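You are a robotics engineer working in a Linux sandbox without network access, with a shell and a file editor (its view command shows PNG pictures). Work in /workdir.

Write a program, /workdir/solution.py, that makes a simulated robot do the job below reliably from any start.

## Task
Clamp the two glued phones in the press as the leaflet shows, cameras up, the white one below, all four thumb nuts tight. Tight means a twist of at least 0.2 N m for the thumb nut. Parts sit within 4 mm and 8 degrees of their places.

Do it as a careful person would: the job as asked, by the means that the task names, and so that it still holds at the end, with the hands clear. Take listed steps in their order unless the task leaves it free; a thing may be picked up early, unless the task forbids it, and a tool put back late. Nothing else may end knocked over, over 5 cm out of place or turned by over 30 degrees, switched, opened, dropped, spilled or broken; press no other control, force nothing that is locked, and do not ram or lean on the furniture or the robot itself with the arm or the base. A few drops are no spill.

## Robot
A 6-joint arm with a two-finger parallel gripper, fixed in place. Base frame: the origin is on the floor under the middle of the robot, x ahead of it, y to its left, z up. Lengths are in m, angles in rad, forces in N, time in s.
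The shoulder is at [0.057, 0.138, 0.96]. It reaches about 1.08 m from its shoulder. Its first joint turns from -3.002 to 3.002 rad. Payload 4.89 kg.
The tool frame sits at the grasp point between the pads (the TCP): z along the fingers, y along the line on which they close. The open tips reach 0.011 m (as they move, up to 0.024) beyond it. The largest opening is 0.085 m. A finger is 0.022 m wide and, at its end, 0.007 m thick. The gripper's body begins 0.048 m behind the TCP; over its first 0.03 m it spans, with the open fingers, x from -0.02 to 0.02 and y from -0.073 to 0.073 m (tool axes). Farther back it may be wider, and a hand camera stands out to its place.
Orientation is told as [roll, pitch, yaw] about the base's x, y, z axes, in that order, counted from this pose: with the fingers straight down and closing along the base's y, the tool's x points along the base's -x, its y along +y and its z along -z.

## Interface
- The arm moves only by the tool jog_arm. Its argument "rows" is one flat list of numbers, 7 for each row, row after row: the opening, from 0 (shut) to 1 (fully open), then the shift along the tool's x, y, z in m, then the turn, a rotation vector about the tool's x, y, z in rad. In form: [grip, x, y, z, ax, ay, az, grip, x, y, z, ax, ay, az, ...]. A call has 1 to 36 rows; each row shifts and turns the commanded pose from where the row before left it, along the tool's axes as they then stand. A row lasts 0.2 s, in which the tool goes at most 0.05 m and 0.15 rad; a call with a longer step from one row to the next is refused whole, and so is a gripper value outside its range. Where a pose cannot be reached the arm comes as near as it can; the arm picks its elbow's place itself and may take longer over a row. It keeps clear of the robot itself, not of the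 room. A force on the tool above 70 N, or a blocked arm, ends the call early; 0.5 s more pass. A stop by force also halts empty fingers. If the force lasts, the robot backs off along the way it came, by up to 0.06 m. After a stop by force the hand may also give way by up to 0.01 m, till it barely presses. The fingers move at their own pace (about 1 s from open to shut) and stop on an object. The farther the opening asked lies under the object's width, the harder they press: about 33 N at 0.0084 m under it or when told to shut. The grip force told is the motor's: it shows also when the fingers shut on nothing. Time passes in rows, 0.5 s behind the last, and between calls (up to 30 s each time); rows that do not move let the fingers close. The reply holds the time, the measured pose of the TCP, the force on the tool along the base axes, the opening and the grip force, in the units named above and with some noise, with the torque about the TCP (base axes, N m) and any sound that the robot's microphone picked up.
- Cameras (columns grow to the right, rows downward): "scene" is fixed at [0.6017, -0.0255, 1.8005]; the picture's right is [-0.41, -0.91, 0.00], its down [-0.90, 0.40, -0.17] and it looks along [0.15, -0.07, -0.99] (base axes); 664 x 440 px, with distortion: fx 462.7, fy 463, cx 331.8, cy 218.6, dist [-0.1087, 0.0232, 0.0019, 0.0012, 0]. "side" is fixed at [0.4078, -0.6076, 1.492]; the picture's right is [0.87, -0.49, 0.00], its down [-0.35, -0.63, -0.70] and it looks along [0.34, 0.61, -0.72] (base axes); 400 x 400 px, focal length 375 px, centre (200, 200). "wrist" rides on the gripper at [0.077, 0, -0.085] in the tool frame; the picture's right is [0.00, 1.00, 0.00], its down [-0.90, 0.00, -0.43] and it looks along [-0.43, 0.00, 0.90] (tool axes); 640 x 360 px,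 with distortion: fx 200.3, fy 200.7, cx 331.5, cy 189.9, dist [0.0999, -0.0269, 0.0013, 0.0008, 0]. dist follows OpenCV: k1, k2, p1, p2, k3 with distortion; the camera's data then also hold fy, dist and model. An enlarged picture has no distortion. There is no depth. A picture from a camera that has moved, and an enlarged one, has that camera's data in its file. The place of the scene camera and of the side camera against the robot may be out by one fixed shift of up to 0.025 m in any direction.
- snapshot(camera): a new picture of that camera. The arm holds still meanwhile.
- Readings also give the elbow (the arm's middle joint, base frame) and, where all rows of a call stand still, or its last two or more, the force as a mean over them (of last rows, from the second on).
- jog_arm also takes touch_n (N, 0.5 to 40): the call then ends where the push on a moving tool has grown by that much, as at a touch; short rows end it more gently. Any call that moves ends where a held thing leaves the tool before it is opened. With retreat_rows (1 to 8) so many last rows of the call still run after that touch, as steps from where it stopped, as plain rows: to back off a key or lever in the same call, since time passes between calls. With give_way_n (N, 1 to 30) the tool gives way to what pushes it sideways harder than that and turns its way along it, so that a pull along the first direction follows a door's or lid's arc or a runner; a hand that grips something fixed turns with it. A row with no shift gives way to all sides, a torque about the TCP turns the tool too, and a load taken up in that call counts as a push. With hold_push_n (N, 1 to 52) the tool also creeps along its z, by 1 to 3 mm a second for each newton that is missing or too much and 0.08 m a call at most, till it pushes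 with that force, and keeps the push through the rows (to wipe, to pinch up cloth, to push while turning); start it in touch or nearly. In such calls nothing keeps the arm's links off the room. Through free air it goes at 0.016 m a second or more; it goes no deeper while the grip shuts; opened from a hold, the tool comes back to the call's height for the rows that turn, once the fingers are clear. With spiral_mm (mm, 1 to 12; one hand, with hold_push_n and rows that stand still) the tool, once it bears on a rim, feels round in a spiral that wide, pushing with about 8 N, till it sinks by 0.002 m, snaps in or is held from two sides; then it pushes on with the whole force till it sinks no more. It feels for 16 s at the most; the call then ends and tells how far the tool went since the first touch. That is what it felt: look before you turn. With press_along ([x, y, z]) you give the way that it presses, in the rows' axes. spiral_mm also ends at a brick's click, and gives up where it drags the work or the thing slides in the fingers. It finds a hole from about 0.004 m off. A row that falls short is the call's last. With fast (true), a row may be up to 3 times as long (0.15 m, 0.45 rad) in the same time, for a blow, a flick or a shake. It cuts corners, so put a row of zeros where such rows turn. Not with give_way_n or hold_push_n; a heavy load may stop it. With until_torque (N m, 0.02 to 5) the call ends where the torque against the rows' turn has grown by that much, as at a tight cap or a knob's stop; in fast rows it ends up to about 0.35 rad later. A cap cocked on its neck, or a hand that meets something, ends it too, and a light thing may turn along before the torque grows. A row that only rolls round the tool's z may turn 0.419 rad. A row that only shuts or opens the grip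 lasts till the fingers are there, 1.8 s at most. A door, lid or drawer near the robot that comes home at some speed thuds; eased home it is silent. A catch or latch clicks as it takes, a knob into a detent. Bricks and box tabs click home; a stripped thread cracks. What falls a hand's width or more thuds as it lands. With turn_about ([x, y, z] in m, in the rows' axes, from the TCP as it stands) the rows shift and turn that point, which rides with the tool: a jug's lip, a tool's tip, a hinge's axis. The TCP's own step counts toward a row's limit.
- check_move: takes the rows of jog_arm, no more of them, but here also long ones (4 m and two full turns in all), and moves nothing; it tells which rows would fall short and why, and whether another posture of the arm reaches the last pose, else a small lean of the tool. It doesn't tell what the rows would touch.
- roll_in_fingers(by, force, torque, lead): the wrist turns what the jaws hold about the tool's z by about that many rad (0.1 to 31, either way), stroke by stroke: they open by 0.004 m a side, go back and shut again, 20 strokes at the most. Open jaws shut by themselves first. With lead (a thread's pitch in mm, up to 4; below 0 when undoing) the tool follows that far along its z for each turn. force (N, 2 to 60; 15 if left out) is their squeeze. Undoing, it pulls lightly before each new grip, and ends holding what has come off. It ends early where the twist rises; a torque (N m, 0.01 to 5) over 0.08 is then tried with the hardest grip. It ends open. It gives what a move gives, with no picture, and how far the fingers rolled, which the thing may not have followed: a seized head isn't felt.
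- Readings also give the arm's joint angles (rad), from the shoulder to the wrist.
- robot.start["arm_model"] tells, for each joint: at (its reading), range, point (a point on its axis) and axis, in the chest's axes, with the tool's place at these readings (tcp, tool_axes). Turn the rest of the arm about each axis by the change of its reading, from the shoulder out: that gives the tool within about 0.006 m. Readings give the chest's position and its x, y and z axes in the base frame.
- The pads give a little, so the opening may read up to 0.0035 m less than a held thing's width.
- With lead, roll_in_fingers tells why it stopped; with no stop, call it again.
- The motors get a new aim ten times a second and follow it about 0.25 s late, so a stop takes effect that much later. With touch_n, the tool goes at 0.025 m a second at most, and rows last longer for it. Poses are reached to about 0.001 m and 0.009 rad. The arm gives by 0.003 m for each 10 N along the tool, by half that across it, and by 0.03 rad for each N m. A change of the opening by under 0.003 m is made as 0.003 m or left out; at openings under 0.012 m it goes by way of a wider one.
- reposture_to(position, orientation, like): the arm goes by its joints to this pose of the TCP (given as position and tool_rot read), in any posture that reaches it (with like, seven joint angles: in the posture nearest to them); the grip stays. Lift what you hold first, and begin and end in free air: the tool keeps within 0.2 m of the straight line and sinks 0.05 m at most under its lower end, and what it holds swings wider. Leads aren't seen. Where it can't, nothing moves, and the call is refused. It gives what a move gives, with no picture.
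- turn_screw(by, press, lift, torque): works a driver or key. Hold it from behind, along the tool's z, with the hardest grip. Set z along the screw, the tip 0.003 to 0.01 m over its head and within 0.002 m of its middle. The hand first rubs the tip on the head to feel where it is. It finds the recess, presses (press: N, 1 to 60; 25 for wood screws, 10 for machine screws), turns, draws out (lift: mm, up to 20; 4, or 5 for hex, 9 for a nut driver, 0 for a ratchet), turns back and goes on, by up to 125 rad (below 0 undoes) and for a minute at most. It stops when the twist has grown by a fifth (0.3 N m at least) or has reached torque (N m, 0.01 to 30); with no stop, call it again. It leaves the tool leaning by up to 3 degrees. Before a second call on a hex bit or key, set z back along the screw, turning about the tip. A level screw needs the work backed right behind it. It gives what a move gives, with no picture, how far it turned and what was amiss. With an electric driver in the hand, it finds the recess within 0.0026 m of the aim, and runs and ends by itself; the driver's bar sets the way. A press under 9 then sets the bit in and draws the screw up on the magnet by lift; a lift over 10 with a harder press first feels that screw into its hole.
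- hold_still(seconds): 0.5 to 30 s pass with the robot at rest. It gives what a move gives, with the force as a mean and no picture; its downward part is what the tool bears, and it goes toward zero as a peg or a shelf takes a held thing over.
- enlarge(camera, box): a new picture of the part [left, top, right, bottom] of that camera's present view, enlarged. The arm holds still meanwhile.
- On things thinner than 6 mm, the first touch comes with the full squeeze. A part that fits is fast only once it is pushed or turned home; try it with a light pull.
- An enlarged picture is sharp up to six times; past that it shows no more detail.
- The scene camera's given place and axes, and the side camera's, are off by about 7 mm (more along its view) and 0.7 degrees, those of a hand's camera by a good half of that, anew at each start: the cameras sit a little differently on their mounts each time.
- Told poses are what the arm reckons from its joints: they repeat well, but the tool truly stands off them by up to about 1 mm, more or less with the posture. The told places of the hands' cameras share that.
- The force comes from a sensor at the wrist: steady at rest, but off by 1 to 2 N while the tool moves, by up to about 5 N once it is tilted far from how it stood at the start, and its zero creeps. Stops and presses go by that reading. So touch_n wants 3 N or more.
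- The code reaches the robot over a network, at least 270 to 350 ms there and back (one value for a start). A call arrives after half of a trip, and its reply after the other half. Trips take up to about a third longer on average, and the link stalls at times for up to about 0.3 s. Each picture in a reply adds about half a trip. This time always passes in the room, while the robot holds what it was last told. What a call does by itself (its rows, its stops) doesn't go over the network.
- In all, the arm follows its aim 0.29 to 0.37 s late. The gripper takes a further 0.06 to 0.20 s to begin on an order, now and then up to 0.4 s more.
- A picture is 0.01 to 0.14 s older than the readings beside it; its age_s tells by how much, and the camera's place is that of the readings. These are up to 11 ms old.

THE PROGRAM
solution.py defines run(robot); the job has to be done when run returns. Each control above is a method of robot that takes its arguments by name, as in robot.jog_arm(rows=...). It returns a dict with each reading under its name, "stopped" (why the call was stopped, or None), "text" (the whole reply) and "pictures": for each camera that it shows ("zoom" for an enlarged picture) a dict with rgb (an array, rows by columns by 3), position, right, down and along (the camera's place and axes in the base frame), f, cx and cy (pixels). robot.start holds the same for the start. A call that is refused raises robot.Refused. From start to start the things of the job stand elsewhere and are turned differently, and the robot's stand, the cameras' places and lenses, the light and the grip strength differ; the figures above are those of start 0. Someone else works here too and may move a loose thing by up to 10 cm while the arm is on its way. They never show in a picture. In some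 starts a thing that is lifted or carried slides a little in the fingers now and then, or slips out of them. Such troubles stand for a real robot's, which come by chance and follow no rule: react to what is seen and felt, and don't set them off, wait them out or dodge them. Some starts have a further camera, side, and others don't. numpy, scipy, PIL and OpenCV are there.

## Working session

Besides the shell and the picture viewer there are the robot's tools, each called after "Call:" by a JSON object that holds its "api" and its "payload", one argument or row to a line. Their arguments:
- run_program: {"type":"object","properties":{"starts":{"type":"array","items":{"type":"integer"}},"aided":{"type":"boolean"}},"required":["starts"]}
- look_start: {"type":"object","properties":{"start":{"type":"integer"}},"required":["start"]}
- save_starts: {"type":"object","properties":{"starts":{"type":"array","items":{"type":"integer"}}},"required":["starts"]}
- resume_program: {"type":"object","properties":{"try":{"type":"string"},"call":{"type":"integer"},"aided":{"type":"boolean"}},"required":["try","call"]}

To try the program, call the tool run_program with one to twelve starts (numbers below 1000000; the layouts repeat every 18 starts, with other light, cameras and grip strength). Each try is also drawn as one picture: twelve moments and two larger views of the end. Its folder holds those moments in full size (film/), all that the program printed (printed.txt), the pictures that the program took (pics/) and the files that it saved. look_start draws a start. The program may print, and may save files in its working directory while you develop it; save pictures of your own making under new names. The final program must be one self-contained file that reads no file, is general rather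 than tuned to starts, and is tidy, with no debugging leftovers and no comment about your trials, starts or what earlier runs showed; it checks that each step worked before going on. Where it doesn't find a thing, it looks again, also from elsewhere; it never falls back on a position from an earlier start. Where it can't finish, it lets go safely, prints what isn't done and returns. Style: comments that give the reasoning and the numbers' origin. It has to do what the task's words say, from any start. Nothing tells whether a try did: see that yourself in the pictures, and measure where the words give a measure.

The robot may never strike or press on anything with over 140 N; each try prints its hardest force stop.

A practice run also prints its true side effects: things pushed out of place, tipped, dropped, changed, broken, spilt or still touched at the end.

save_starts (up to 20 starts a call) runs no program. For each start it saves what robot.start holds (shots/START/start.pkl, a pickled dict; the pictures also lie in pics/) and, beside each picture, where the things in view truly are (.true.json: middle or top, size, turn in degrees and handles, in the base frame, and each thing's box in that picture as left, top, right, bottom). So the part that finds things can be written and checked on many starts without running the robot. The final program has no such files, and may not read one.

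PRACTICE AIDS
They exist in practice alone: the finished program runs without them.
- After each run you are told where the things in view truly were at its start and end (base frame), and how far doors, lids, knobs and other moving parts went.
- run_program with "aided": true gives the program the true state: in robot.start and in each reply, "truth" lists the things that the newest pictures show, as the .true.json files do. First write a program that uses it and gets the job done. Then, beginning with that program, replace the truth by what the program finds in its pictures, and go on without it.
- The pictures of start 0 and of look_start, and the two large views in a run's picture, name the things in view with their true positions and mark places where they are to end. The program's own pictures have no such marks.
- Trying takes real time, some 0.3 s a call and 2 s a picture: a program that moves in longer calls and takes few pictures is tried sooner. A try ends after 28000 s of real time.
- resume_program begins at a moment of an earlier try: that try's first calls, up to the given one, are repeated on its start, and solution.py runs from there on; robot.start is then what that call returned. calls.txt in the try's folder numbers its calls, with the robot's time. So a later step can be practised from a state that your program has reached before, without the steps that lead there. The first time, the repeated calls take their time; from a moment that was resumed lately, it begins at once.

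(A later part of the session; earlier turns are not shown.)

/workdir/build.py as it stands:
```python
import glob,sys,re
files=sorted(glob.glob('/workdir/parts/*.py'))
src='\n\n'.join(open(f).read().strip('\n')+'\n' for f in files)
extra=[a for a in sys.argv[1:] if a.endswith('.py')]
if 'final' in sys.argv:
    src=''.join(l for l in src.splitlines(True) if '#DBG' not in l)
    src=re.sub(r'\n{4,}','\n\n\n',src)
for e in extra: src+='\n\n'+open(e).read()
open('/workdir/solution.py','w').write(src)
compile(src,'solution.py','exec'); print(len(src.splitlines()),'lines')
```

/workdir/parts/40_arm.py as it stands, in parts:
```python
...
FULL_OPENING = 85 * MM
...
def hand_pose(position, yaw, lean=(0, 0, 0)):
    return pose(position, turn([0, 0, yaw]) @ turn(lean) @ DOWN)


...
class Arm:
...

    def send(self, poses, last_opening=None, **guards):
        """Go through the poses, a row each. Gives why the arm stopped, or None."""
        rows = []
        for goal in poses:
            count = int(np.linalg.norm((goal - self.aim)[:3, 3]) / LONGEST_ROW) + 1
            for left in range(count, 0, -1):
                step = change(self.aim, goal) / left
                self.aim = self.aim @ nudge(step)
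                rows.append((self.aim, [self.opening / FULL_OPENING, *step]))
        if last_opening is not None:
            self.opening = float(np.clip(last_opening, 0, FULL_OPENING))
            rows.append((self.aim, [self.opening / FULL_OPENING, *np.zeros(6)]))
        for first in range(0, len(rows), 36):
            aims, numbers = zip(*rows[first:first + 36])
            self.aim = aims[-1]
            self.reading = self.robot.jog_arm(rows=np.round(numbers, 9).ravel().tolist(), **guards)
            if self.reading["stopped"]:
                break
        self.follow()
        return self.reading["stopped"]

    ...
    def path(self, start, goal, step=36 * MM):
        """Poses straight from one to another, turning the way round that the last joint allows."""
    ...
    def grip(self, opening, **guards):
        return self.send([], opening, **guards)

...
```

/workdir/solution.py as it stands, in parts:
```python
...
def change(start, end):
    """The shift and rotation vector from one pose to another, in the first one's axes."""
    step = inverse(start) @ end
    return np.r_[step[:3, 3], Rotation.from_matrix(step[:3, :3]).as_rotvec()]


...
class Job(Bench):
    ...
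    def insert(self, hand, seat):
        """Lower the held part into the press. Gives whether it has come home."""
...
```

```bash
cd /workdir && grep -v "best of" runs/030_start84/log.txt | sed -E "s/\('b nut', \[[^]]*\], ([-0-9.]+)\)/\1/g" | grep -v "tighten: idle" | cut -c1-300
```

```text
 776.1 truth [('plate', [32.8, 49.0, -4.8], -89.0), -156.0, -167.0, -106.0, 66.0]
 785.8 centred [0.6 1.3] [-3.6, 2.1, 1.8] 0.0267
 795.3 stroke 0 short 5.4 [ 0.2 -0.2] [3.0, -1.2, 0.5] 0.0267 lean 0.4 
 807.0 stroke 1 short 4.3 [-0.7 -0.2] [-0.1, 0.1, 0.7] 0.0261 lean 0.1 
 820.5 stroke 2 short 2.9 [-0.9 -0.3] [-0.3, 0.3, 0.5] 0.0249 lean 0.2 
 832.9 stroke 3 short 1.8 [-1.  -0.1] [0.2, -0.3, 0.5] 0.0267 lean 0.4 
 844.5 stroke 4 short 0.5 [-0.6 -0.4] [0.3, -0.3, 0.7] 0.0261 lean 0.3 
 856.0 stroke 5 short -0.4 [-0.6 -0.2] [-0.3, -0.2, 0.4] 0.0249 lean 0.1 stopped in row 12: the torque grew by the amount a
 856.0 DOWN True
 859.2 truth [('plate', [32.8, 49.0, -4.8], -89.0), -156.0, 105.0, -106.0, 66.0]
 928.1 tight 3/12 4/12 5/12 5/12 6/9 13/9 13/9 12/9 14/9 15/9 21/9 22/9 23/9 27/9 34/12 35/12 37/12 36/12 45/12 44/12 26/21 22/27 10/27 6/24 -10/15 31/12 44/12 48/21 35/24 20/27 11/27 -7/21 25/9 43/21 [0.774, -0.127, 0.8382] [-6.1, 2.0, -1.5]
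 933.1 RESULT True True
 933.1 truth [('plate', [33.8, 49.0, -4.8], -89.0), -156.0, 105.0, -106.0, -85.0]
1000.4 tight -13/15 9/9 14/9 12/9 13/9 15/9 18/9 18/9 21/12 27/12 22/12 22/12 31/12 28/12 20/12 29/12 34/12 37/12 28/21 24/27 17/27 1/24 -16/15 21/9 38/12 39/12 26/24 13/27 12/27 -5/24 -21/15 32/12 34/21 [0.707, -0.0322, 0.8384] [-1.3, 0.2, -0.9]
1004.4 RESULT True True
1004.4 truth [('plate', [33.8, 50.0, -4.8], -90.0), 67.0, 104.0, -107.0, -85.0]
1063.8 tight 2/12 -1/12 0/12 0/12 0/12 -2/12 1/12 1/12 3/12 2/12 2/12 3/9 6/9 8/9 10/9 13/9 17/9 23/9 24/9 24/12 27/12 42/21 31/27 19/27 -5/24 -12/15 27/9 45/21 [0.7746, -0.0323, 0.8383] [-0.7, -0.4, -3.4]
1068.4 RESULT True True
1068.4 truth [('plate', [33.8, 50.0, -4.8], -90.0), 67.0, 104.0, 106.0, -85.0]
1138.1 tight 1/24 2/24 1/24 0/24 -2/24 -3/24 0/24 3/24 1/24 -4/21 0/12 4/12 6/12 8/9 12/9 15/9 19/9 20/12 24/12 35/12 38/12 38/24 20/27 9/27 -7/24 -20/15 40/12 41/15 30/24 10/27 11/27 -3/24 -10/12 50/12 37/24 [0.7063, -0.1285, 0.8383] [-6.0, 0.6, -1.0]
1143.0 RESULT True True
1143.0 truth [('plate', [33.8, 50.0, -4.8], -90.0), 67.0, -44.0, 106.0, -85.0]
1176.1 tight 7/27 -4/21 12/9 48/15 34/24 21/27 12/27 -4/21 19/9 49/15 37/24 [0.7738, -0.1276, 0.8383] [-5.5, 1.2, -3.0]
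1180.4 RESULT False True
1180.4 truth [('plate', [33.8, 50.0, -4.8], -90.0), 67.0, -44.0, 106.0, -86.0]
1215.6 tight -5/21 7/12 8/9 16/9 18/9 28/9 32/12 40/12 39/15 30/24 23/27 10/27 -1/24 -20/12 35/12 32/24 [0.708, -0.0309, 0.8378] [-4.2, 3.2, 1.9]
1219.4 RESULT True True
1219.4 truth [('plate', [33.8, 50.0, -4.8], -90.0), 18.0, -44.0, 106.0, -86.0]
1246.2 tight 4/24 -8/15 26/9 37/21 27/27 12/27 3/24 -10/15 31/9 40/21 [0.7734, -0.0336, 0.8381] [-3.3, -2.9, -3.1]
1250.8 RESULT False True
1250.8 truth [('plate', [33.8, 50.0, -4.8], -90.0), 18.0, -44.0, 106.0, -86.0]
1283.0 tight 16/27 -4/24 -13/15 23/9 32/12 30/12 44/12 31/24 20/27 13/27 -7/24 -16/15 41/12 38/21 [0.7068, -0.1274, 0.8382] [-1.5, -0.5, 0.3]
1287.1 RESULT True True
1287.1 truth [('plate', [33.8, 50.0, -4.8], -90.0), 18.0, -70.0, 106.0, -85.0]
1315.2 tight 7/27 -6/21 14/9 46/15 25/24 14/27 10/27 -10/21 13/9 48/15 30/24 [0.774, -0.1278, 0.8384] [-0.6, -0.8, -3.5]
1319.3 RESULT False True
1319.3 truth [('plate', [33.8, 50.0, -4.8], -90.0), 18.0, -70.0, 106.0, -86.0]
1360.2 tight -3/24 -13/15 31/12 39/12 36/15 30/24 17/27 11/27 -2/24 -20/15 40/12 30/21 22/27 13/27 5/24 -13/21 18/9 34/15 27/24 [0.7076, -0.0308, 0.838] [-3.0, 2.3, -1.2]
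1365.2 RESULT True True
1365.2 truth [('plate', [34.8, 50.0, -4.8], -91.0), -1.0, -70.0, 106.0, -86.0]
1391.7 tight 2/24 -13/21 24/9 42/21 31/27 17/27 -2/24 -8/21 19/9 37/21 [0.7752, -0.0326, 0.838] [2.9, -0.3, 0.4]
1394.9 RESULT False True
1394.9 truth [('plate', [34.8, 50.0, -4.8], -91.0), -1.0, -70.0, 106.0, -86.0]
1422.1 tight 14/9 38/12 41/15 24/24 24/27 11/27 1/24 -5/12 41/12 34/21 [0.7064, -0.1282, 0.8382] [-4.0, -0.1, -4.5]
1426.9 RESULT True True
1426.9 truth [('plate', [34.8, 50.0, -4.8], -91.0), -1.0, -83.0, 106.0, -86.0]
1454.7 tight 1/27 -7/21 0/12 49/15 27/24 22/27 11/27 -1/21 8/9 48/15 35/24 [0.7737, -0.1285, 0.838] [-6.2, -1.1, -1.6]
1459.5 RESULT False True
1459.5 truth [('plate', [34.8, 50.0, -4.8], -91.0), -1.0, -83.0, 106.0, -86.0]
1500.4 tight 26/24 23/27 11/27 -6/21 -2/12 41/12 26/24 24/27 12/27 -10/24 -19/15 41/12 43/21 28/27 20/27 1/24 -9/15 32/9 43/21 [0.7076, -0.0308, 0.838] [-2.6, 2.6, 0.9]
1504.5 RESULT False True
1504.5 truth [('plate', [34.8, 50.0, -4.8], -91.0), -6.0, -83.0, 106.0, -86.0]
1531.0 tight 3/27 -6/21 25/9 46/21 36/27 23/27 10/24 -8/21 23/9 44/21 [0.7752, -0.0323, 0.8384] [3.2, 0.0, 0.6]
1534.2 RESULT False True
1534.2 truth [('plate', [34.8, 50.0, -4.8], -91.0), -6.0, -83.0, 106.0, -86.0]
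1559.7 tight 4/24 -8/15 30/12 33/21 29/27 16/27 2/27 -8/21 19/9 48/21 [0.7067, -0.1276, 0.8382] [-4.0, -0.5, -2.1]
1563.6 RESULT False True
1563.6 truth [('plate', [34.8, 50.0, -4.8], -91.0), -6.0, -85.0, 106.0, -86.0]
```

```bash
cd /workdir && python3 - <<'EOF'
def sub(path, old, new):
    s=open(path).read(); assert s.count(old)==1,(path,old,s.count(old)); open(path,'w').write(s.replace(old,new))
A='parts/40_arm.py'
sub(A,"def send(self, poses, last_opening=None, **guards):","def send(self, poses, **guards):")
sub(A,"""        if last_opening is not None:
            self.opening = float(np.clip(last_opening, 0, FULL_OPENING))
            rows.append((self.aim, [self.opening / FULL_OPENING, *np.zeros(6)]))
""","")
sub(A,"""        return self.send([], opening, **guards)""","""        self.opening = float(np.clip(opening, 0, FULL_OPENING))
        return self.send([self.aim], **guards)""")
EOF
python3 build.py && python3 - <<'EOF'
import sys; sys.path.insert(0,'/workdir')
import solution as S, numpy as np
f=S.hand_pose([.5,.1,.9],.7,(.01,.2,0)); print(np.round(S.change(f,f),9))
EOF
```

```text
2174 lines
[0. 0. 0. 0. 0. 0.]
```

Call:
{"api": "run_program", "payload": {
  "starts": [58,84,64,86,87,88,89,90,91,92,93,94]
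}}

```text
start 58: the program ran to its end; ended at 1157 s after 614 calls; force stops 0; side effects: none; picture: runs/031_start58/film.png
truly, at the start (base frame, m): silicone pad middle [0.494, -0.423, 0.734], turned 116.0 degrees; glued phone middle [0.231, -0.626, 0.735], turned -131.0 degrees; silicone pad middle [0.61, -0.331, 0.734], turned -108.0 degrees; glued phone middle [0.311, -0.693, 0.735], turned -141.0 degrees; silicone pad middle [0.686, -0.485, 0.734], turned -140.0 degrees; press plate middle [0.35, -0.808, 0.746], turned -123.0 degrees; stop pin middle [0.735, -0.53, 0.761], turned -135.0 degrees; stop pin middle [0.707, -0.559, 0.761], turned -135.0 degrees; buffer sleeve middle [0.395, -0.6, 0.737], turned 58.0 degrees; buffer sleeve middle [0.339, -0.457, 0.737], turned -126.0 degrees; buffer sleeve middle [0.398, -0.886, 0.737], turned -2.0 degrees; buffer sleeve middle [0.134, -0.684, 0.737], turned -60.0 degrees; thumb nut middle [0.596, -0.465, 0.737], turned 150.0 degrees; thumb nut middle [0.377, -0.538, 0.737], turned -100.0 degrees; thumb nut middle [0.519, -0.756, 0.737], turned 104.0 degrees; thumb nut middle [0.406, -0.487, 0.737], turned -23.0 degrees
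truly, at the end (base frame, m): silicone pad middle [0.502, -0.615, 0.752], turned 44.0 degrees; glued phone middle [0.501, -0.615, 0.76], turned -137.0 degrees; silicone pad middle [0.502, -0.615, 0.769], turned -136.0 degrees; glued phone middle [0.502, -0.615, 0.778], turned -136.0 degrees; silicone pad middle [0.501, -0.615, 0.787], turned -136.0 degrees; press plate middle [0.502, -0.614, 0.807], turned -136.0 degrees; stop pin middle [0.452, -0.664, 0.763], turned -148.0 degrees; stop pin middle [0.552, -0.565, 0.763], turned -146.0 degrees; buffer sleeve middle [0.56, -0.604, 0.805], turned 61.0 degrees; buffer sleeve middle [0.492, -0.671, 0.806], turned -113.0 degrees; buffer sleeve middle [0.445, -0.624, 0.806], turned 20.0 degrees; buffer sleeve middle [0.513, -0.557, 0.806], turned -27.0 degrees; thumb nut middle [0.56, -0.605, 0.82], turned 81.0 degrees; thumb nut middle [0.512, -0.557, 0.82], turned 3.0 degrees; thumb nut middle [0.444, -0.624, 0.82], turned -163.0 degrees; thumb nut middle [0.491, -0.672, 0.82], turned 59.0 degrees
The phones are clamped and all four nuts are tight.
real 1958 sim 1156

start 84: the program ran to its end; ended at 1688 s after 850 calls; force stops 0; side effects: none; picture: runs/031_start84/film.png
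truly, at the start (base frame, m): silicone pad middle [0.611, 0.253, 0.734], turned 115.0 degrees; glued phone middle [0.581, -0.206, 0.735], turned -84.0 degrees; silicone pad middle [0.979, 0.219, 0.734], turned -21.0 degrees; glued phone middle [0.667, -0.304, 0.735], turned -93.0 degrees; silicone pad middle [0.736, 0.201, 0.734], turned 79.0 degrees; press plate middle [0.787, -0.305, 0.746], turned -104.0 degrees; stop pin middle [0.845, 0.145, 0.761], turned -90.0 degrees; stop pin middle [0.845, 0.105, 0.761], turned -90.0 degrees; buffer sleeve middle [0.591, -0.084, 0.737], turned -85.0 degrees; buffer sleeve middle [0.645, -0.104, 0.737], turned -56.0 degrees; buffer sleeve middle [0.592, 0.041, 0.737], turned -25.0 degrees; buffer sleeve middle [0.837, -0.14, 0.737], turned 165.0 degrees; thumb nut middle [0.651, 0.131, 0.737], turned 3.0 degrees; thumb nut middle [0.785, 0.094, 0.737], turned 74.0 degrees; thumb nut middle [0.69, 0.063, 0.737], turned 29.0 degrees; thumb nut middle [0.522, -0.343, 0.737], turned 44.0 degrees
truly, at the end (base frame, m): silicone pad middle [0.741, -0.08, 0.751], turned 89.0 degrees; glued phone middle [0.741, -0.08, 0.76], turned -91.0 degrees; silicone pad middle [0.741, -0.079, 0.787], turned -91.0 degrees; glued phone middle [0.741, -0.08, 0.778], turned -91.0 degrees; silicone pad middle [0.742, -0.08, 0.769], turned 89.0 degrees; press plate middle [0.741, -0.08, 0.807], turned -91.0 degrees; stop pin middle [0.74, -0.151, 0.763], turned -100.0 degrees; stop pin middle [0.741, -0.01, 0.763], turned -90.0 degrees; buffer sleeve middle [0.774, -0.128, 0.806], turned -95.0 degrees; buffer sleeve middle [0.707, -0.031, 0.806], turned -38.0 degrees; buffer sleeve middle [0.775, -0.032, 0.806], turned -36.0 degrees;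 buffer sleeve middle [0.706, -0.127, 0.806], turned 156.0 degrees; thumb nut middle [0.707, -0.032, 0.82], turned -53.0 degrees; thumb nut middle [0.706, -0.128, 0.82], turned 72.0 degrees; thumb nut middle [0.774, -0.032, 0.82], turned -62.0 degrees; thumb nut middle [0.773, -0.128, 0.82], turned 27.0 degrees
The phones are clamped and all four nuts are tight.
real 2844 sim 1688

start 64: the program ran to its end; ended at 1300 s after 635 calls; force stops 0; side effects: none; picture: runs/031_start64/film.png
truly, at the start (base frame, m): silicone pad middle [0.635, 0.233, 0.734], turned -101.0 degrees; glued phone middle [0.62, -0.289, 0.735], turned 71.0 degrees; silicone pad middle [0.726, 0.164, 0.734], turned -89.0 degrees; glued phone middle [0.714, -0.321, 0.735], turned -91.0 degrees; silicone pad middle [0.813, 0.144, 0.734], turned -88.0 degrees; press plate middle [0.829, -0.307, 0.746], turned 97.0 degrees; stop pin middle [0.895, 0.145, 0.761], turned -90.0 degrees; stop pin middle [0.895, 0.105, 0.761], turned -90.0 degrees; buffer sleeve middle [0.878, -0.112, 0.737], turned 47.0 degrees; buffer sleeve middle [0.604, -0.189, 0.737], turned -84.0 degrees; buffer sleeve middle [0.627, -0.083, 0.737], turned -54.0 degrees; buffer sleeve middle [0.622, -0.026, 0.737], turned -85.0 degrees; thumb nut middle [0.676, -0.03, 0.737], turned -8.0 degrees; thumb nut middle [0.639, 0.128, 0.737], turned -137.0 degrees; thumb nut middle [0.584, 0.114, 0.737], turned -156.0 degrees; thumb nut middle [0.655, -0.137, 0.737], turned 136.0 degrees
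truly, at the end (base frame, m): silicone pad middle [0.79, -0.08, 0.752], turned -90.0 degrees; glued phone middle [0.79, -0.079, 0.76], turned -90.0 degrees; silicone pad middle [0.79, -0.08, 0.769], turned -90.0 degrees; glued phone middle [0.791, -0.08, 0.778], turned -90.0 degrees; silicone pad middle [0.791, -0.079, 0.787], turned -90.0 degrees; press plate middle [0.791, -0.079, 0.807], turned 90.0 degrees; stop pin middle [0.79, -0.15, 0.763], turned -90.0 degrees; stop pin middle [0.791, -0.01, 0.763], turned -90.0 degrees; buffer sleeve middle [0.757, -0.127, 0.806], turned 49.0 degrees; buffer sleeve middle [0.823, -0.032, 0.805], turned -84.0 degrees; buffer sleeve middle [0.756, -0.032, 0.806], turned -40.0 degrees; buffer sleeve middle [0.823, -0.127, 0.806], turned -93.0 degrees; thumb nut middle [0.757, -0.128, 0.82], turned 127.0 degrees; thumb nut middle [0.757, -0.032, 0.82], turned 22.0 degrees; thumb nut middle [0.824, -0.128, 0.82], turned 72.0 degrees; thumb nut middle [0.824, -0.032, 0.82], turned 109.0 degrees
The phones are clamped and all four nuts are tight.
real 2114 sim 1300

start 86: the program ran to its end; ended at 1269 s after 693 calls; force stops 0; side effects: none; picture: runs/031_start86/film.png
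truly, at the start (base frame, m): silicone pad middle [0.692, 0.066, 0.734], turned -95.0 degrees; glued phone middle [0.662, -0.303, 0.735], turned 126.0 degrees; silicone pad middle [0.82, 0.052, 0.734], turned -91.0 degrees; glued phone middle [0.768, -0.321, 0.735], turned -89.0 degrees; silicone pad middle [0.907, 0.214, 0.734], turned -169.0 degrees; press plate middle [0.874, -0.376, 0.746], turned -85.0 degrees; stop pin middle [0.945, 0.095, 0.761], turned -90.0 degrees; stop pin middle [0.945, 0.055, 0.761], turned -90.0 degrees; buffer sleeve middle [0.933, -0.141, 0.737], turned 60.0 degrees; buffer sleeve middle [0.614, -0.037, 0.737], turned 114.0 degrees; buffer sleeve middle [0.777, 0.192, 0.737], turned 24.0 degrees; buffer sleeve middle [0.966, -0.429, 0.737], turned 106.0 degrees; thumb nut middle [0.693, -0.066, 0.737], turned -81.0 degrees; thumb nut middle [0.739, -0.19, 0.737], turned -133.0 degrees; thumb nut middle [0.689, -0.125, 0.737], turned -125.0 degrees; thumb nut middle [0.685, -0.182, 0.737], turned 113.0 degrees
truly, at the end (base frame, m): silicone pad middle [0.839, -0.131, 0.752], turned -90.0 degrees; glued phone middle [0.839, -0.131, 0.76], turned -91.0 degrees; silicone pad middle [0.84, -0.131, 0.769], turned -90.0 degrees; glued phone middle [0.839, -0.129, 0.778], turned -91.0 degrees; silicone pad middle [0.84, -0.13, 0.787], turned 89.0 degrees; press plate middle [0.84, -0.13, 0.807], turned -91.0 degrees; stop pin middle [0.84, -0.201, 0.763], turned -90.0 degrees; stop pin middle [0.84, -0.06, 0.763], turned -90.0 degrees; buffer sleeve middle [0.873, -0.178, 0.805], turned 110.0 degrees; buffer sleeve middle [0.806, -0.082, 0.806], turned 0.0 degrees; buffer sleeve middle [0.806, -0.178, 0.806], turned 114.0 degrees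; thumb nut middle [0.873, -0.179, 0.82], turned 10.0 degrees; thumb nut middle [0.806, -0.179, 0.82], turned -1.0 degrees; thumb nut middle [0.806, -0.083, 0.82], turned 15.0 degrees; thumb nut middle [0.873, -0.083, 0.82], turned 80.0 degrees
The phones are clamped and all four nuts are tight.
real 2167 sim 1268

start 87: the program ran to its end; ended at 1216 s after 634 calls; force stops 0; side effects: none; picture: runs/031_start87/film.png
truly, at the start (base frame, m): silicone pad middle [0.585, 0.254, 0.734], turned -92.0 degrees; glued phone middle [0.559, -0.207, 0.735], turned -83.0 degrees; silicone pad middle [0.668, 0.22, 0.734], turned -88.0 degrees; glued phone middle [0.642, -0.213, 0.735], turned -93.0 degrees; silicone pad middle [0.762, 0.247, 0.734], turned -74.0 degrees; press plate middle [0.787, -0.17, 0.746], turned -104.0 degrees; stop pin middle [0.845, 0.245, 0.761], turned -90.0 degrees; stop pin middle [0.845, 0.205, 0.761], turned -90.0 degrees; buffer sleeve middle [0.581, 0.155, 0.737], turned 109.0 degrees; buffer sleeve middle [0.712, -0.293, 0.737], turned -103.0 degrees; buffer sleeve middle [0.512, 0.284, 0.737], turned 73.0 degrees; buffer sleeve middle [0.788, 0.142, 0.737], turned -161.0 degrees; thumb nut middle [0.549, 0.03, 0.737], turned 163.0 degrees; thumb nut middle [0.569, -0.073, 0.737], turned -99.0 degrees; thumb nut middle [0.614, 0.108, 0.737], turned -98.0 degrees; thumb nut middle [0.518, -0.087, 0.737], turned 2.0 degrees
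truly, at the end (base frame, m): silicone pad middle [0.741, 0.021, 0.751], turned -90.0 degrees; glued phone middle [0.741, 0.021, 0.76], turned -91.0 degrees; silicone pad middle [0.74, 0.022, 0.769], turned -91.0 degrees; glued phone middle [0.74, 0.022, 0.778], turned -91.0 degrees; silicone pad middle [0.741, 0.022, 0.787], turned -91.0 degrees; press plate middle [0.741, 0.022, 0.807], turned -91.0 degrees; stop pin middle [0.739, -0.049, 0.763], turned -91.0 degrees; stop pin middle [0.742, 0.092, 0.763], turned -91.0 degrees; buffer sleeve middle [0.707, 0.069, 0.806], turned 91.0 degrees; buffer sleeve middle [0.774, 0.068, 0.805], turned -75.0 degrees; buffer sleeve middle [0.774, -0.027, 0.806], turned 37.0 degrees; buffer sleeve middle [0.706, -0.026, 0.806], turned -180.0 degrees; thumb nut middle [0.707, 0.07, 0.82], turned -77.0 degrees; thumb nut middle [0.774, 0.069, 0.82], turned -93.0 degrees; thumb nut middle [0.706, -0.026, 0.82], turned -30.0 degrees; thumb nut middle [0.773, -0.027, 0.82], turned -153.0 degrees
The phones are clamped and all four nuts are tight.
real 1900 sim 1216

start 88: the program ran to its end; ended at 1244 s after 662 calls; force stops 0; side effects: none; picture: runs/031_start88/film.png
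truly, at the start (base frame, m): silicone pad middle [0.619, 0.184, 0.734], turned -90.0 degrees; glued phone middle [0.631, -0.368, 0.735], turned -107.0 degrees; silicone pad middle [0.669, 0.029, 0.734], turned 91.0 degrees; glued phone middle [0.728, -0.358, 0.735], turned -86.0 degrees; silicone pad middle [0.963, 0.195, 0.734], turned 94.0 degrees; press plate middle [0.83, -0.382, 0.746], turned -91.0 degrees; stop pin middle [0.895, 0.095, 0.761], turned -90.0 degrees; stop pin middle [0.895, 0.055, 0.761], turned -90.0 degrees; buffer sleeve middle [0.603, 0.074, 0.737], turned -42.0 degrees; buffer sleeve middle [0.677, -0.23, 0.737], turned -118.0 degrees; buffer sleeve middle [0.669, -0.068, 0.737], turned 116.0 degrees; buffer sleeve middle [0.631, -0.069, 0.737], turned -94.0 degrees; thumb nut middle [0.889, -0.116, 0.737], turned 104.0 degrees; thumb nut middle [0.7, -0.133, 0.737], turned -111.0 degrees; thumb nut middle [0.691, -0.186, 0.737], turned -174.0 degrees; thumb nut middle [0.62, -0.169, 0.737], turned 117.0 degrees
truly, at the end (base frame, m): silicone pad middle [0.789, -0.128, 0.752], turned -91.0 degrees; glued phone middle [0.79, -0.129, 0.76], turned -91.0 degrees; silicone pad middle [0.789, -0.129, 0.769], turned 89.0 degrees; glued phone middle [0.79, -0.129, 0.778], turned -92.0 degrees; silicone pad middle [0.791, -0.128, 0.787], turned 88.0 degrees; press plate middle [0.791, -0.129, 0.807], turned -91.0 degrees; stop pin middle [0.789, -0.199, 0.763], turned -91.0 degrees; stop pin middle [0.792, -0.059, 0.763], turned -91.0 degrees; buffer sleeve middle [0.823, -0.177, 0.805], turned -65.0 degrees; buffer sleeve middle [0.756, -0.176, 0.806], turned -118.0 degrees; buffer sleeve middle [0.825, -0.081, 0.805], turned 114.0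 degrees; buffer sleeve middle [0.757, -0.08, 0.806], turned -102.0 degrees; thumb nut middle [0.755, -0.176, 0.82], turned -176.0 degrees; thumb nut middle [0.757, -0.08, 0.82], turned 34.0 degrees; thumb nut middle [0.824, -0.082, 0.82], turned 172.0 degrees; thumb nut middle [0.822, -0.178, 0.82], turned -139.0 degrees
The phones are clamped and all four nuts are tight.
real 2038 sim 1244

start 89: the program ran to its end; ended at 422 s after 182 calls; force stops 0; side effects: none; picture: runs/031_start89/film.png
truly, at the start (base frame, m): silicone pad middle [0.638, 0.241, 0.734], turned -85.0 degrees; glued phone middle [0.634, -0.232, 0.735], turned -77.0 degrees; silicone pad middle [0.731, 0.226, 0.734], turned 102.0 degrees; glued phone middle [0.733, -0.167, 0.735], turned -83.0 degrees; silicone pad middle [0.831, 0.206, 0.734], turned -89.0 degrees; press plate middle [0.861, -0.217, 0.746], turned -119.0 degrees; stop pin middle [0.895, 0.245, 0.761], turned -90.0 degrees; stop pin middle [0.895, 0.205, 0.761], turned -90.0 degrees; buffer sleeve middle [0.909, 0.079, 0.737], turned 144.0 degrees; buffer sleeve middle [0.593, -0.072, 0.737], turned 118.0 degrees; buffer sleeve middle [0.599, 0.125, 0.737], turned -165.0 degrees; buffer sleeve middle [0.87, -0.089, 0.737], turned -82.0 degrees; thumb nut middle [0.676, 0.04, 0.737], turned -109.0 degrees; thumb nut middle [0.672, 0.122, 0.737], turned 110.0 degrees; thumb nut middle [0.563, 0.295, 0.737], turned 38.0 degrees; thumb nut middle [0.669, -0.065, 0.737], turned -175.0 degrees
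truly, at the end (base frame, m): silicone pad middle [0.638, 0.241, 0.734], turned -85.0 degrees; glued phone middle [0.634, -0.232, 0.735], turned -77.0 degrees; silicone pad middle [0.731, 0.226, 0.734], turned 102.0 degrees; glued phone middle [0.733, -0.167, 0.735], turned -83.0 degrees; silicone pad middle [0.831, 0.206, 0.734], turned -89.0 degrees; press plate middle [0.861, -0.217, 0.746], turned -119.0 degrees; stop pin middle [0.896, 0.247, 0.761], turned -88.0 degrees; stop pin middle [0.79, 0.091, 0.763], turned -166.0 degrees; buffer sleeve middle [0.909, 0.079, 0.737], turned 144.0 degrees; buffer sleeve middle [0.593, -0.072, 0.737], turned 118.0 degrees; buffer sleeve middle [0.599, 0.125, 0.737], turned -165.0 degrees; buffer sleeve middle [0.87, -0.089, 0.737], turned -82.0 degrees; thumb nut middle [0.676, 0.04, 0.737], turned -109.0 degrees; thumb nut middle [0.672, 0.122, 0.737], turned 110.0 degrees; thumb nut middle [0.563, 0.295, 0.737], turned 38.0 degrees; thumb nut middle [0.669, -0.065, 0.737], turned -175.0 degrees
Not finished: no stop pin is to be found. Left to do: fit 3 x silicone pad, fit 1 x white phone, fit 1 x green phone, fit 1 x press plate, fit 1 x stop pin, fit 4 x buffer sleeve, fit 4 x thumb nut, tighten 4 x thumb nut.
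real 389 sim 422

start 90: the program ran to its end; ended at 1165 s after 610 calls; force stops 0; side effects: none; picture: runs/031_start90/film.png
truly, at the start (base frame, m): silicone pad middle [0.687, 0.253, 0.734], turned 86.0 degrees; glued phone middle [0.688, -0.105, 0.735], turned 82.0 degrees; silicone pad middle [0.792, 0.147, 0.734], turned -90.0 degrees; glued phone middle [0.746, -0.265, 0.735], turned -107.0 degrees; silicone pad middle [0.893, 0.293, 0.734], turned 10.0 degrees; press plate middle [0.94, -0.259, 0.746], turned -59.0 degrees; stop pin middle [0.945, 0.195, 0.761], turned -90.0 degrees; stop pin middle [0.945, 0.155, 0.761], turned -90.0 degrees; buffer sleeve middle [1.078, 0.204, 0.737], turned 178.0 degrees; buffer sleeve middle [0.623, -0.309, 0.737], turned -13.0 degrees; buffer sleeve middle [0.913, 0.099, 0.737], turned -9.0 degrees; buffer sleeve middle [0.712, 0.008, 0.737], turned -59.0 degrees; thumb nut middle [0.643, 0.057, 0.737], turned -98.0 degrees; thumb nut middle [0.625, 0.0, 0.737], turned 107.0 degrees; thumb nut middle [0.925, -0.038, 0.737], turned 130.0 degrees; thumb nut middle [0.661, -0.242, 0.737], turned -171.0 degrees
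truly, at the end (base frame, m): silicone pad middle [0.838, -0.029, 0.752], turned 90.0 degrees; glued phone middle [0.839, -0.031, 0.76], turned -90.0 degrees; silicone pad middle [0.839, -0.031, 0.769], turned -90.0 degrees; glued phone middle [0.84, -0.03, 0.778], turned -90.0 degrees; silicone pad middle [0.84, -0.03, 0.787], turned -90.0 degrees; press plate middle [0.84, -0.03, 0.807], turned -90.0 degrees; stop pin middle [0.839, -0.1, 0.763], turned -90.0 degrees; stop pin middle [0.84, 0.041, 0.763], turned -91.0 degrees; buffer sleeve middle [0.805, -0.077, 0.806], turned 155.0 degrees; buffer sleeve middle [0.873, -0.078, 0.805], turned 15.0 degrees; buffer sleeve middle [0.873, 0.018, 0.805], turned -23.0 degrees; buffer sleeve middle [0.806, 0.019, 0.806], turned -61.0 degrees; thumb nut middle [0.806, 0.018, 0.82], turned 28.0 degrees; thumb nut middle [0.873, -0.078, 0.82], turned -158.0 degrees; thumb nut middle [0.806, -0.078, 0.82], turned -123.0 degrees; thumb nut middle [0.873, 0.018, 0.82], turned -161.0 degrees
The phones are clamped and all four nuts are tight.
real 1840 sim 1165

start 91: the program ran to its end; ended at 1338 s after 652 calls; force stops 0; side effects: none; picture: runs/031_start91/film.png
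truly, at the start (base frame, m): silicone pad middle [0.611, 0.192, 0.734], turned 180.0 degrees; glued phone middle [0.624, -0.224, 0.735], turned -94.0 degrees; silicone pad middle [0.727, 0.151, 0.734], turned -93.0 degrees; glued phone middle [0.72, -0.252, 0.735], turned 97.0 degrees; silicone pad middle [0.737, 0.325, 0.734], turned -173.0 degrees; press plate middle [0.851, -0.265, 0.746], turned -69.0 degrees; stop pin middle [0.895, 0.195, 0.761], turned -90.0 degrees; stop pin middle [0.895, 0.155, 0.761], turned -90.0 degrees; buffer sleeve middle [0.822, 0.132, 0.737], turned 92.0 degrees; buffer sleeve middle [0.582, -0.072, 0.737], turned -141.0 degrees; buffer sleeve middle [0.864, 0.099, 0.737], turned 16.0 degrees; buffer sleeve middle [0.644, 0.121, 0.737], turned 96.0 degrees; thumb nut middle [0.652, -0.01, 0.737], turned 46.0 degrees; thumb nut middle [0.581, 0.27, 0.737], turned 10.0 degrees; thumb nut middle [0.583, 0.066, 0.737], turned -137.0 degrees; thumb nut middle [0.686, -0.115, 0.737], turned -90.0 degrees
truly, at the end (base frame, m): silicone pad middle [0.79, -0.03, 0.752], turned 90.0 degrees; glued phone middle [0.791, -0.03, 0.76], turned -90.0 degrees; silicone pad middle [0.791, -0.03, 0.769], turned -91.0 degrees; glued phone middle [0.79, -0.029, 0.778], turned -91.0 degrees; silicone pad middle [0.79, -0.029, 0.787], turned 89.0 degrees; press plate middle [0.791, -0.03, 0.807], turned -91.0 degrees; stop pin middle [0.79, -0.1, 0.763], turned -100.0 degrees; buffer sleeve middle [0.824, 0.018, 0.806], turned 77.0 degrees; buffer sleeve middle [0.824, -0.078, 0.806], turned -147.0 degrees; buffer sleeve middle [0.757, -0.077, 0.806], turned -5.0 degrees; buffer sleeve middle [0.757, 0.019, 0.806], turned 78.0 degrees; thumb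 nut middle [0.824, 0.018, 0.82], turned 23.0 degrees; thumb nut middle [0.757, 0.018, 0.82], turned 70.0 degrees; thumb nut middle [0.824, -0.078, 0.82], turned 44.0 degrees; thumb nut middle [0.757, -0.078, 0.82], turned 19.0 degrees; well disc middle [0.655, -0.435, 0.744], turned -90.0 degrees
The phones are clamped and all four nuts are tight.
real 2069 sim 1338

start 92: the program ran to its end; ended at 1204 s after 612 calls; force stops 0; side effects: none; picture: runs/031_start92/film.png
truly, at the start (base frame, m): silicone pad middle [0.585, 0.188, 0.734], turned -96.0 degrees; glued phone middle [0.586, -0.179, 0.735], turned -91.0 degrees; silicone pad middle [0.677, 0.196, 0.734], turned -86.0 degrees; glued phone middle [0.674, -0.182, 0.735], turned -101.0 degrees; silicone pad middle [0.734, 0.395, 0.734], turned 0.0 degrees; press plate middle [0.797, -0.226, 0.746], turned -112.0 degrees; stop pin middle [0.845, 0.245, 0.761], turned -90.0 degrees; stop pin middle [0.845, 0.205, 0.761], turned -90.0 degrees; buffer sleeve middle [0.765, 0.225, 0.737], turned -153.0 degrees; buffer sleeve middle [0.748, 0.172, 0.737], turned 53.0 degrees; buffer sleeve middle [0.525, 0.059, 0.737], turned -28.0 degrees; buffer sleeve middle [0.643, 0.06, 0.737], turned -16.0 degrees; thumb nut middle [0.618, -0.014, 0.737], turned 86.0 degrees; thumb nut middle [0.55, -0.05, 0.737], turned -31.0 degrees; thumb nut middle [0.517, -0.116, 0.737], turned 130.0 degrees; thumb nut middle [0.845, -0.076, 0.737], turned -109.0 degrees
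truly, at the end (base frame, m): silicone pad middle [0.739, 0.02, 0.751], turned -90.0 degrees; glued phone middle [0.74, 0.02, 0.76], turned -91.0 degrees; silicone pad middle [0.739, 0.022, 0.769], turned -91.0 degrees; glued phone middle [0.74, 0.022, 0.778], turned -91.0 degrees; silicone pad middle [0.74, 0.022, 0.787], turned -91.0 degrees; press plate middle [0.74, 0.02, 0.807], turned -91.0 degrees; stop pin middle [0.74, -0.05, 0.763], turned -90.0 degrees; stop pin middle [0.74, 0.091, 0.763], turned -102.0 degrees; buffer sleeve middle [0.706, -0.027, 0.806], turned -176.0 degrees; buffer sleeve middle [0.773, 0.068, 0.805], turned 35.0 degrees; buffer sleeve middle [0.773, -0.027, 0.805], turned -31.0 degrees; buffer sleeve middle [0.706, 0.069, 0.806], turned -11.0 degrees; thumb nut middle [0.774, 0.068, 0.82], turned 49.0 degrees; thumb nut middle [0.707, 0.068, 0.82], turned 112.0 degrees; thumb nut middle [0.773, -0.028, 0.82], turned -94.0 degrees; thumb nut middle [0.706, -0.028, 0.82], turned -13.0 degrees
The phones are clamped and all four nuts are tight.
real 1957 sim 1204

start 93: the program ran to its end; ended at 1168 s after 599 calls; force stops 0; side effects: none; picture: runs/031_start93/film.png
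truly, at the start (base frame, m): silicone pad middle [0.62, 0.109, 0.734], turned -77.0 degrees; glued phone middle [0.615, -0.415, 0.735], turned -97.0 degrees; silicone pad middle [0.712, 0.037, 0.734], turned -85.0 degrees; glued phone middle [0.718, -0.392, 0.735], turned -84.0 degrees; silicone pad middle [0.916, 0.161, 0.734], turned -9.0 degrees; press plate middle [0.848, -0.423, 0.746], turned 29.0 degrees; stop pin middle [0.895, 0.045, 0.761], turned -90.0 degrees; stop pin middle [0.895, 0.005, 0.761], turned -90.0 degrees; buffer sleeve middle [0.563, -0.318, 0.737], turned -37.0 degrees; buffer sleeve middle [0.693, -0.068, 0.737], turned -88.0 degrees; buffer sleeve middle [0.824, 0.034, 0.737], turned 28.0 degrees; buffer sleeve middle [0.918, -0.3, 0.737], turned 7.0 degrees; thumb nut middle [0.641, -0.002, 0.737], turned -97.0 degrees; thumb nut middle [0.687, -0.17, 0.737], turned -154.0 degrees; thumb nut middle [0.587, -0.176, 0.737], turned -78.0 degrees; thumb nut middle [0.677, -0.278, 0.737], turned 117.0 degrees
truly, at the end (base frame, m): silicone pad middle [0.79, -0.18, 0.751], turned -90.0 degrees; glued phone middle [0.79, -0.181, 0.76], turned -91.0 degrees; silicone pad middle [0.791, -0.181, 0.769], turned -91.0 degrees; glued phone middle [0.79, -0.18, 0.778], turned -91.0 degrees; silicone pad middle [0.79, -0.182, 0.787], turned -91.0 degrees; press plate middle [0.79, -0.18, 0.806], turned 90.0 degrees; stop pin middle [0.79, -0.251, 0.763], turned -79.0 degrees; stop pin middle [0.791, -0.11, 0.763], turned -100.0 degrees; buffer sleeve middle [0.824, -0.228, 0.806], turned -14.0 degrees; buffer sleeve middle [0.757, -0.131, 0.806], turned -142.0 degrees; buffer sleeve middle [0.823, -0.131, 0.805], turned 2.0 degrees; buffer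 sleeve middle [0.757, -0.227, 0.806], turned 4.0 degrees; thumb nut middle [0.757, -0.132, 0.82], turned 29.0 degrees; thumb nut middle [0.824, -0.132, 0.82], turned 93.0 degrees; thumb nut middle [0.824, -0.228, 0.82], turned 13.0 degrees; thumb nut middle [0.757, -0.228, 0.82], turned -20.0 degrees
The phones are clamped and all four nuts are tight.
real 2009 sim 1168

start 94: the program ran to its end; ended at 1312 s after 651 calls; force stops 0; side effects: none; picture: runs/031_start94/film.png
truly, at the start (base frame, m): silicone pad middle [0.494, -0.423, 0.734], turned 116.0 degrees; glued phone middle [0.231, -0.626, 0.735], turned -131.0 degrees; silicone pad middle [0.61, -0.331, 0.734], turned -108.0 degrees; glued phone middle [0.311, -0.693, 0.735], turned -141.0 degrees; silicone pad middle [0.686, -0.485, 0.734], turned -140.0 degrees; press plate middle [0.35, -0.808, 0.746], turned -123.0 degrees; stop pin middle [0.735, -0.53, 0.761], turned -135.0 degrees; stop pin middle [0.707, -0.559, 0.761], turned -135.0 degrees; buffer sleeve middle [0.395, -0.6, 0.737], turned 58.0 degrees; buffer sleeve middle [0.339, -0.457, 0.737], turned -126.0 degrees; buffer sleeve middle [0.398, -0.886, 0.737], turned -2.0 degrees; buffer sleeve middle [0.134, -0.684, 0.737], turned -60.0 degrees; thumb nut middle [0.596, -0.465, 0.737], turned 150.0 degrees; thumb nut middle [0.377, -0.538, 0.737], turned -100.0 degrees; thumb nut middle [0.519, -0.756, 0.737], turned 104.0 degrees; thumb nut middle [0.406, -0.487, 0.737], turned -23.0 degrees
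truly, at the end (base frame, m): silicone pad middle [0.5, -0.615, 0.752], turned 45.0 degrees; glued phone middle [0.502, -0.615, 0.76], turned -136.0 degrees; silicone pad middle [0.503, -0.614, 0.769], turned -136.0 degrees; glued phone middle [0.502, -0.614, 0.778], turned -136.0 degrees; silicone pad middle [0.502, -0.615, 0.787], turned -136.0 degrees; press plate middle [0.502, -0.615, 0.807], turned -136.0 degrees; stop pin middle [0.452, -0.664, 0.763], turned -148.0 degrees; stop pin middle [0.552, -0.565, 0.763], turned -148.0 degrees; buffer sleeve middle [0.513, -0.557, 0.805], turned 61.0 degrees; buffer sleeve middle [0.491, -0.672, 0.806], turned -125.0 degrees; buffer sleeve middle [0.444, -0.624, 0.806], turned 27.0 degrees; buffer sleeve middle [0.56, -0.604, 0.805], turned -29.0 degrees; thumb nut middle [0.56, -0.605, 0.82], turned 103.0 degrees; thumb nut middle [0.513, -0.557, 0.82], turned -9.0 degrees; thumb nut middle [0.444, -0.624, 0.82], turned -148.0 degrees; thumb nut middle [0.491, -0.672, 0.82], turned 74.0 degrees
The phones are clamped and all four nuts are tight.
real 1938 sim 1312
```

```bash
cd /workdir; grep -v -E "stock|calib" runs/031_start89/log.txt | cut -c1-220 | head -60; ls runs/031_start89 | head -50 | tr '\n' ' '
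```

```text
   8.5 first sight 0.92
  24.9 adjust median miss 0.06 dz 0.3
  36.4 touch [0.7914, 0.0204, 0.7727] off by -2.8
  36.4 adjust median miss 0.06 dz 0.0
  36.4 press [790.9  20.6 730.5] [  0.   0. -90.] mount [-0.6 -3.6  1.8] [-0.2  0.1  0.2] scene [-0.  11.9 13.5] [ 0.   0.  -0.5]
  43.2 mat [-291. -216.  291.  138.]
  43.2 leaflet 0.75 [  4.3 213.2   4.2] [0.4 0.  5.9]
  43.2 === mount stop pin real 69
  43.2   best of 36 (0.1s) cost 0.0/0.6 gap 9.5 yaw/lean 0.0 [0. 0. 0.] spare 0.063 j6 0.08 w 10.0 True
  56.8 sight stop pin 0.69 [0.3 0.  0. ] [0. 0. 0.] s005
  56.8   best of 36 (0.1s) cost 0.0/0.6 gap 9.2 yaw/lean 0.0 [0. 0. 0.] spare 0.063 j6 0.09 w 10.0 True
  59.1 sight stop pin 0.66 [-0.1 -0.2 -0. ] [ 0.  0. -0.] s006
  64.8 gripped 0.01 True [ 0.6  0.  60.2] [-127.1 -127.3    0.2] [-0.6, 0.3, 0.9]
  67.2 go stopped: stopped in row 6: the held thing left the tool; the commanded pose is  0.0
  67.2 LOST stop pin 0.0 [-185.   105.1  185.6] [-127.3  126.9    0. ] stopped in row 6: the held thing left the tool; the commande
  70.5 === mount stop pin real 88
  92.0    hypothesis 0.62 like 0.75 share 0.69 lean 70 0.01 0.3 False [876. 234. 751.]
  92.0    hypothesis 0.33 like 0.59 share 0.34 lean 0 0.0 0 False [878. 234. 757.]
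  92.0    hypothesis 0.47 like 0.64 share 0.47 lean 90 0.01 0 False [875. 233. 755.]
  92.0    hypothesis 0.14 like 0.27 share 0.42 lean 90 0.0 0 False [876. 234. 735.]
  92.0    hypothesis 0.05 like 0.15 share 0.20 lean 0 0 0 True [790.  90. 763.]
  92.0    hypothesis 0.00 like 0.16 share 0.00 lean 0 0 0 True [791. -49. 763.]
  92.0 examined stop pin [-185.  105.] score 0.62 at [-212.9   85.3   20.8] lean 70 s007 
  92.0   best of 9874 (9.0s) cost 20.2/27.4 gap 2.8 yaw/lean 10.0 [ -0. -42.   0.] spare 0.238 j6 -0.05 w 10.0 True
 114.0 gripped 0.01 True [-33.8   0.   39.6] [85.6 85.6 57.1] [2.7, 0.3, 3.0]
 118.7   best of 36: none
 118.7   best of 24 (0.0s) cost 15.5/15.6 gap 14.1 yaw/lean -0.0 [  0. -23.   0.] spare 0.281 j6 -0.37 w 10.0 True
 126.4 set aside short -1.0 lean 90 at [139.  41.   5.] True
 132.4 === mount stop pin real 150
 154.0    hypothesis 0.58 like 0.89 share 0.82 lean 90 0.01 0.3 False [ 805. -118.  735.]
 154.0    hypothesis 0.15 like 0.36 share 0.24 lean 0 0.0 0 False [ 801. -118.  757.]
 154.0    hypothesis 0.79 like 0.90 share 0.79 lean 90 0.0 0 False [ 805. -118.  735.]
 154.0    hypothesis 0.02 like 0.07 share 0.16 lean 0 0 0 True [792.  92. 763.]
 154.0    hypothesis 0.00 like 0.00 share 0.15 lean 0 0 0 True [791. -50. 763.]
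 154.0 examined stop pin [139.  41.] score 0.79 at [138.8  14.3   5. ] lean 90 s008 
 154.0   best of 2140 (0.1s) cost 16.9/17.2 gap 11.7 yaw/lean 180.0 [ 0. 37.  0.] spare 0.325 j6 2.79 w 10.0 True
 169.9 gripped 0.0097 True [27.9  0.  48.5] [-95.8 -95.8  47.3] [2.1, -0.3, 5.5]
 174.6   best of 36 (0.1s) cost 0.0/0.1 gap 16.1 yaw/lean -110.0 [  0. -53.   0.] spare 0.055 j6 2.35 w 10.0 True
 180.0 held stop pin 0.49 [-1.5  0.5 -1.5] [-0.1  5.1 -0. ]
 180.0   steady 0.92 [-0.9  1.2 -0. ] [ 0.  -0.1 -0. ] s009
 180.0   best of 36 (0.1s) cost 0.0/0.0 gap 15.4 yaw/lean -110.0 [  0. -52.   0.] spare 0.055 j6 2.35 w 10.0 True
 183.0 settle [ 0.38 -0.48  0.07]
 185.9 settle [ 0.19 -0.34 -0.21]
 187.9 insert short -0.3  [-1.4, -2.0, 5.0] 0.0097
 191.7 confirm 0.72
 191.7 === mount stop pin real 201
 191.7   best of 36 (0.1s) cost 0.0/0.8 gap 22.0 yaw/lean 0.0 [0. 0. 0.] spare 0.053 j6 0.13 w 10.0 True
 197.6 sight stop pin 0.27 [ 5.  -3.6 -0. ] [0. 0. 0.] s010
 197.6 === mount stop pin real 206
 221.6    hypothesis 0.47 like 0.59 share 0.62 lean 171 0.01 0.3 False [898. 248. 765.]
 221.6    hypothesis 0.37 like 0.50 share 0.57 lean 0 0.01 0 False [899. 250. 761.]
 221.6    hypothesis 0.24 like 0.48 share 0.39 lean 0 0.0 0 False [898. 249. 757.]
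 221.6    hypothesis 0.08 like 0.21 share 0.31 lean 90 0.01 0 False [897. 245. 764.]
 221.6    hypothesis 0.00 like 0.22 share 0.00 lean 0 0 0 True [791. -49. 763.]
 221.6 examined stop pin [-224.  104.] score 0.47 at [-227.4  106.9   34.8] lean 9 s011 
 229.8   spots [[-244.0, 117.0], [-250.0, 122.0]]
 253.3    hypothesis 0.00 like 0.32 share 0.00 lean 90 0.01 0.3 False [ 656. -159.  734.]
 253.3    hypothesis 0.00 like 0.35 share 0.00 lean 0 0.0 0 False [ 656. -159.  757.]
 253.3    hypothesis 0.00 like 0.33 share 0.00 lean 90 0.0 0 False [ 656. -159.  735.]
 253.3    hypothesis 0.00 like 0.32 share 0.00 lean 90 0.01 0.3 False [ 640. -152.  735.]
calls.txt film film.png log.txt pics printed.txt s001_base.jpg s002_base.jpg s003_base.jpg s004_base.jpg s005_see_stop_pin.jpg s006_see_stop_pin.jpg s007.pkl s007_found.jpg s008.pkl s008_found.jpg s009_held_stop_pin.jpg s010_see_stop_pin.jpg s011.pkl s011_found.jpg s012.pkl s012_found.jpg s013.pkl s013_found.jpg s014.pkl s014_found.jpg s015.pkl s015_found.jpg s016.pkl s016_found.jpg s017.pkl s017_found.jpg s018.pkl s018_found.jpg solution.py 
```

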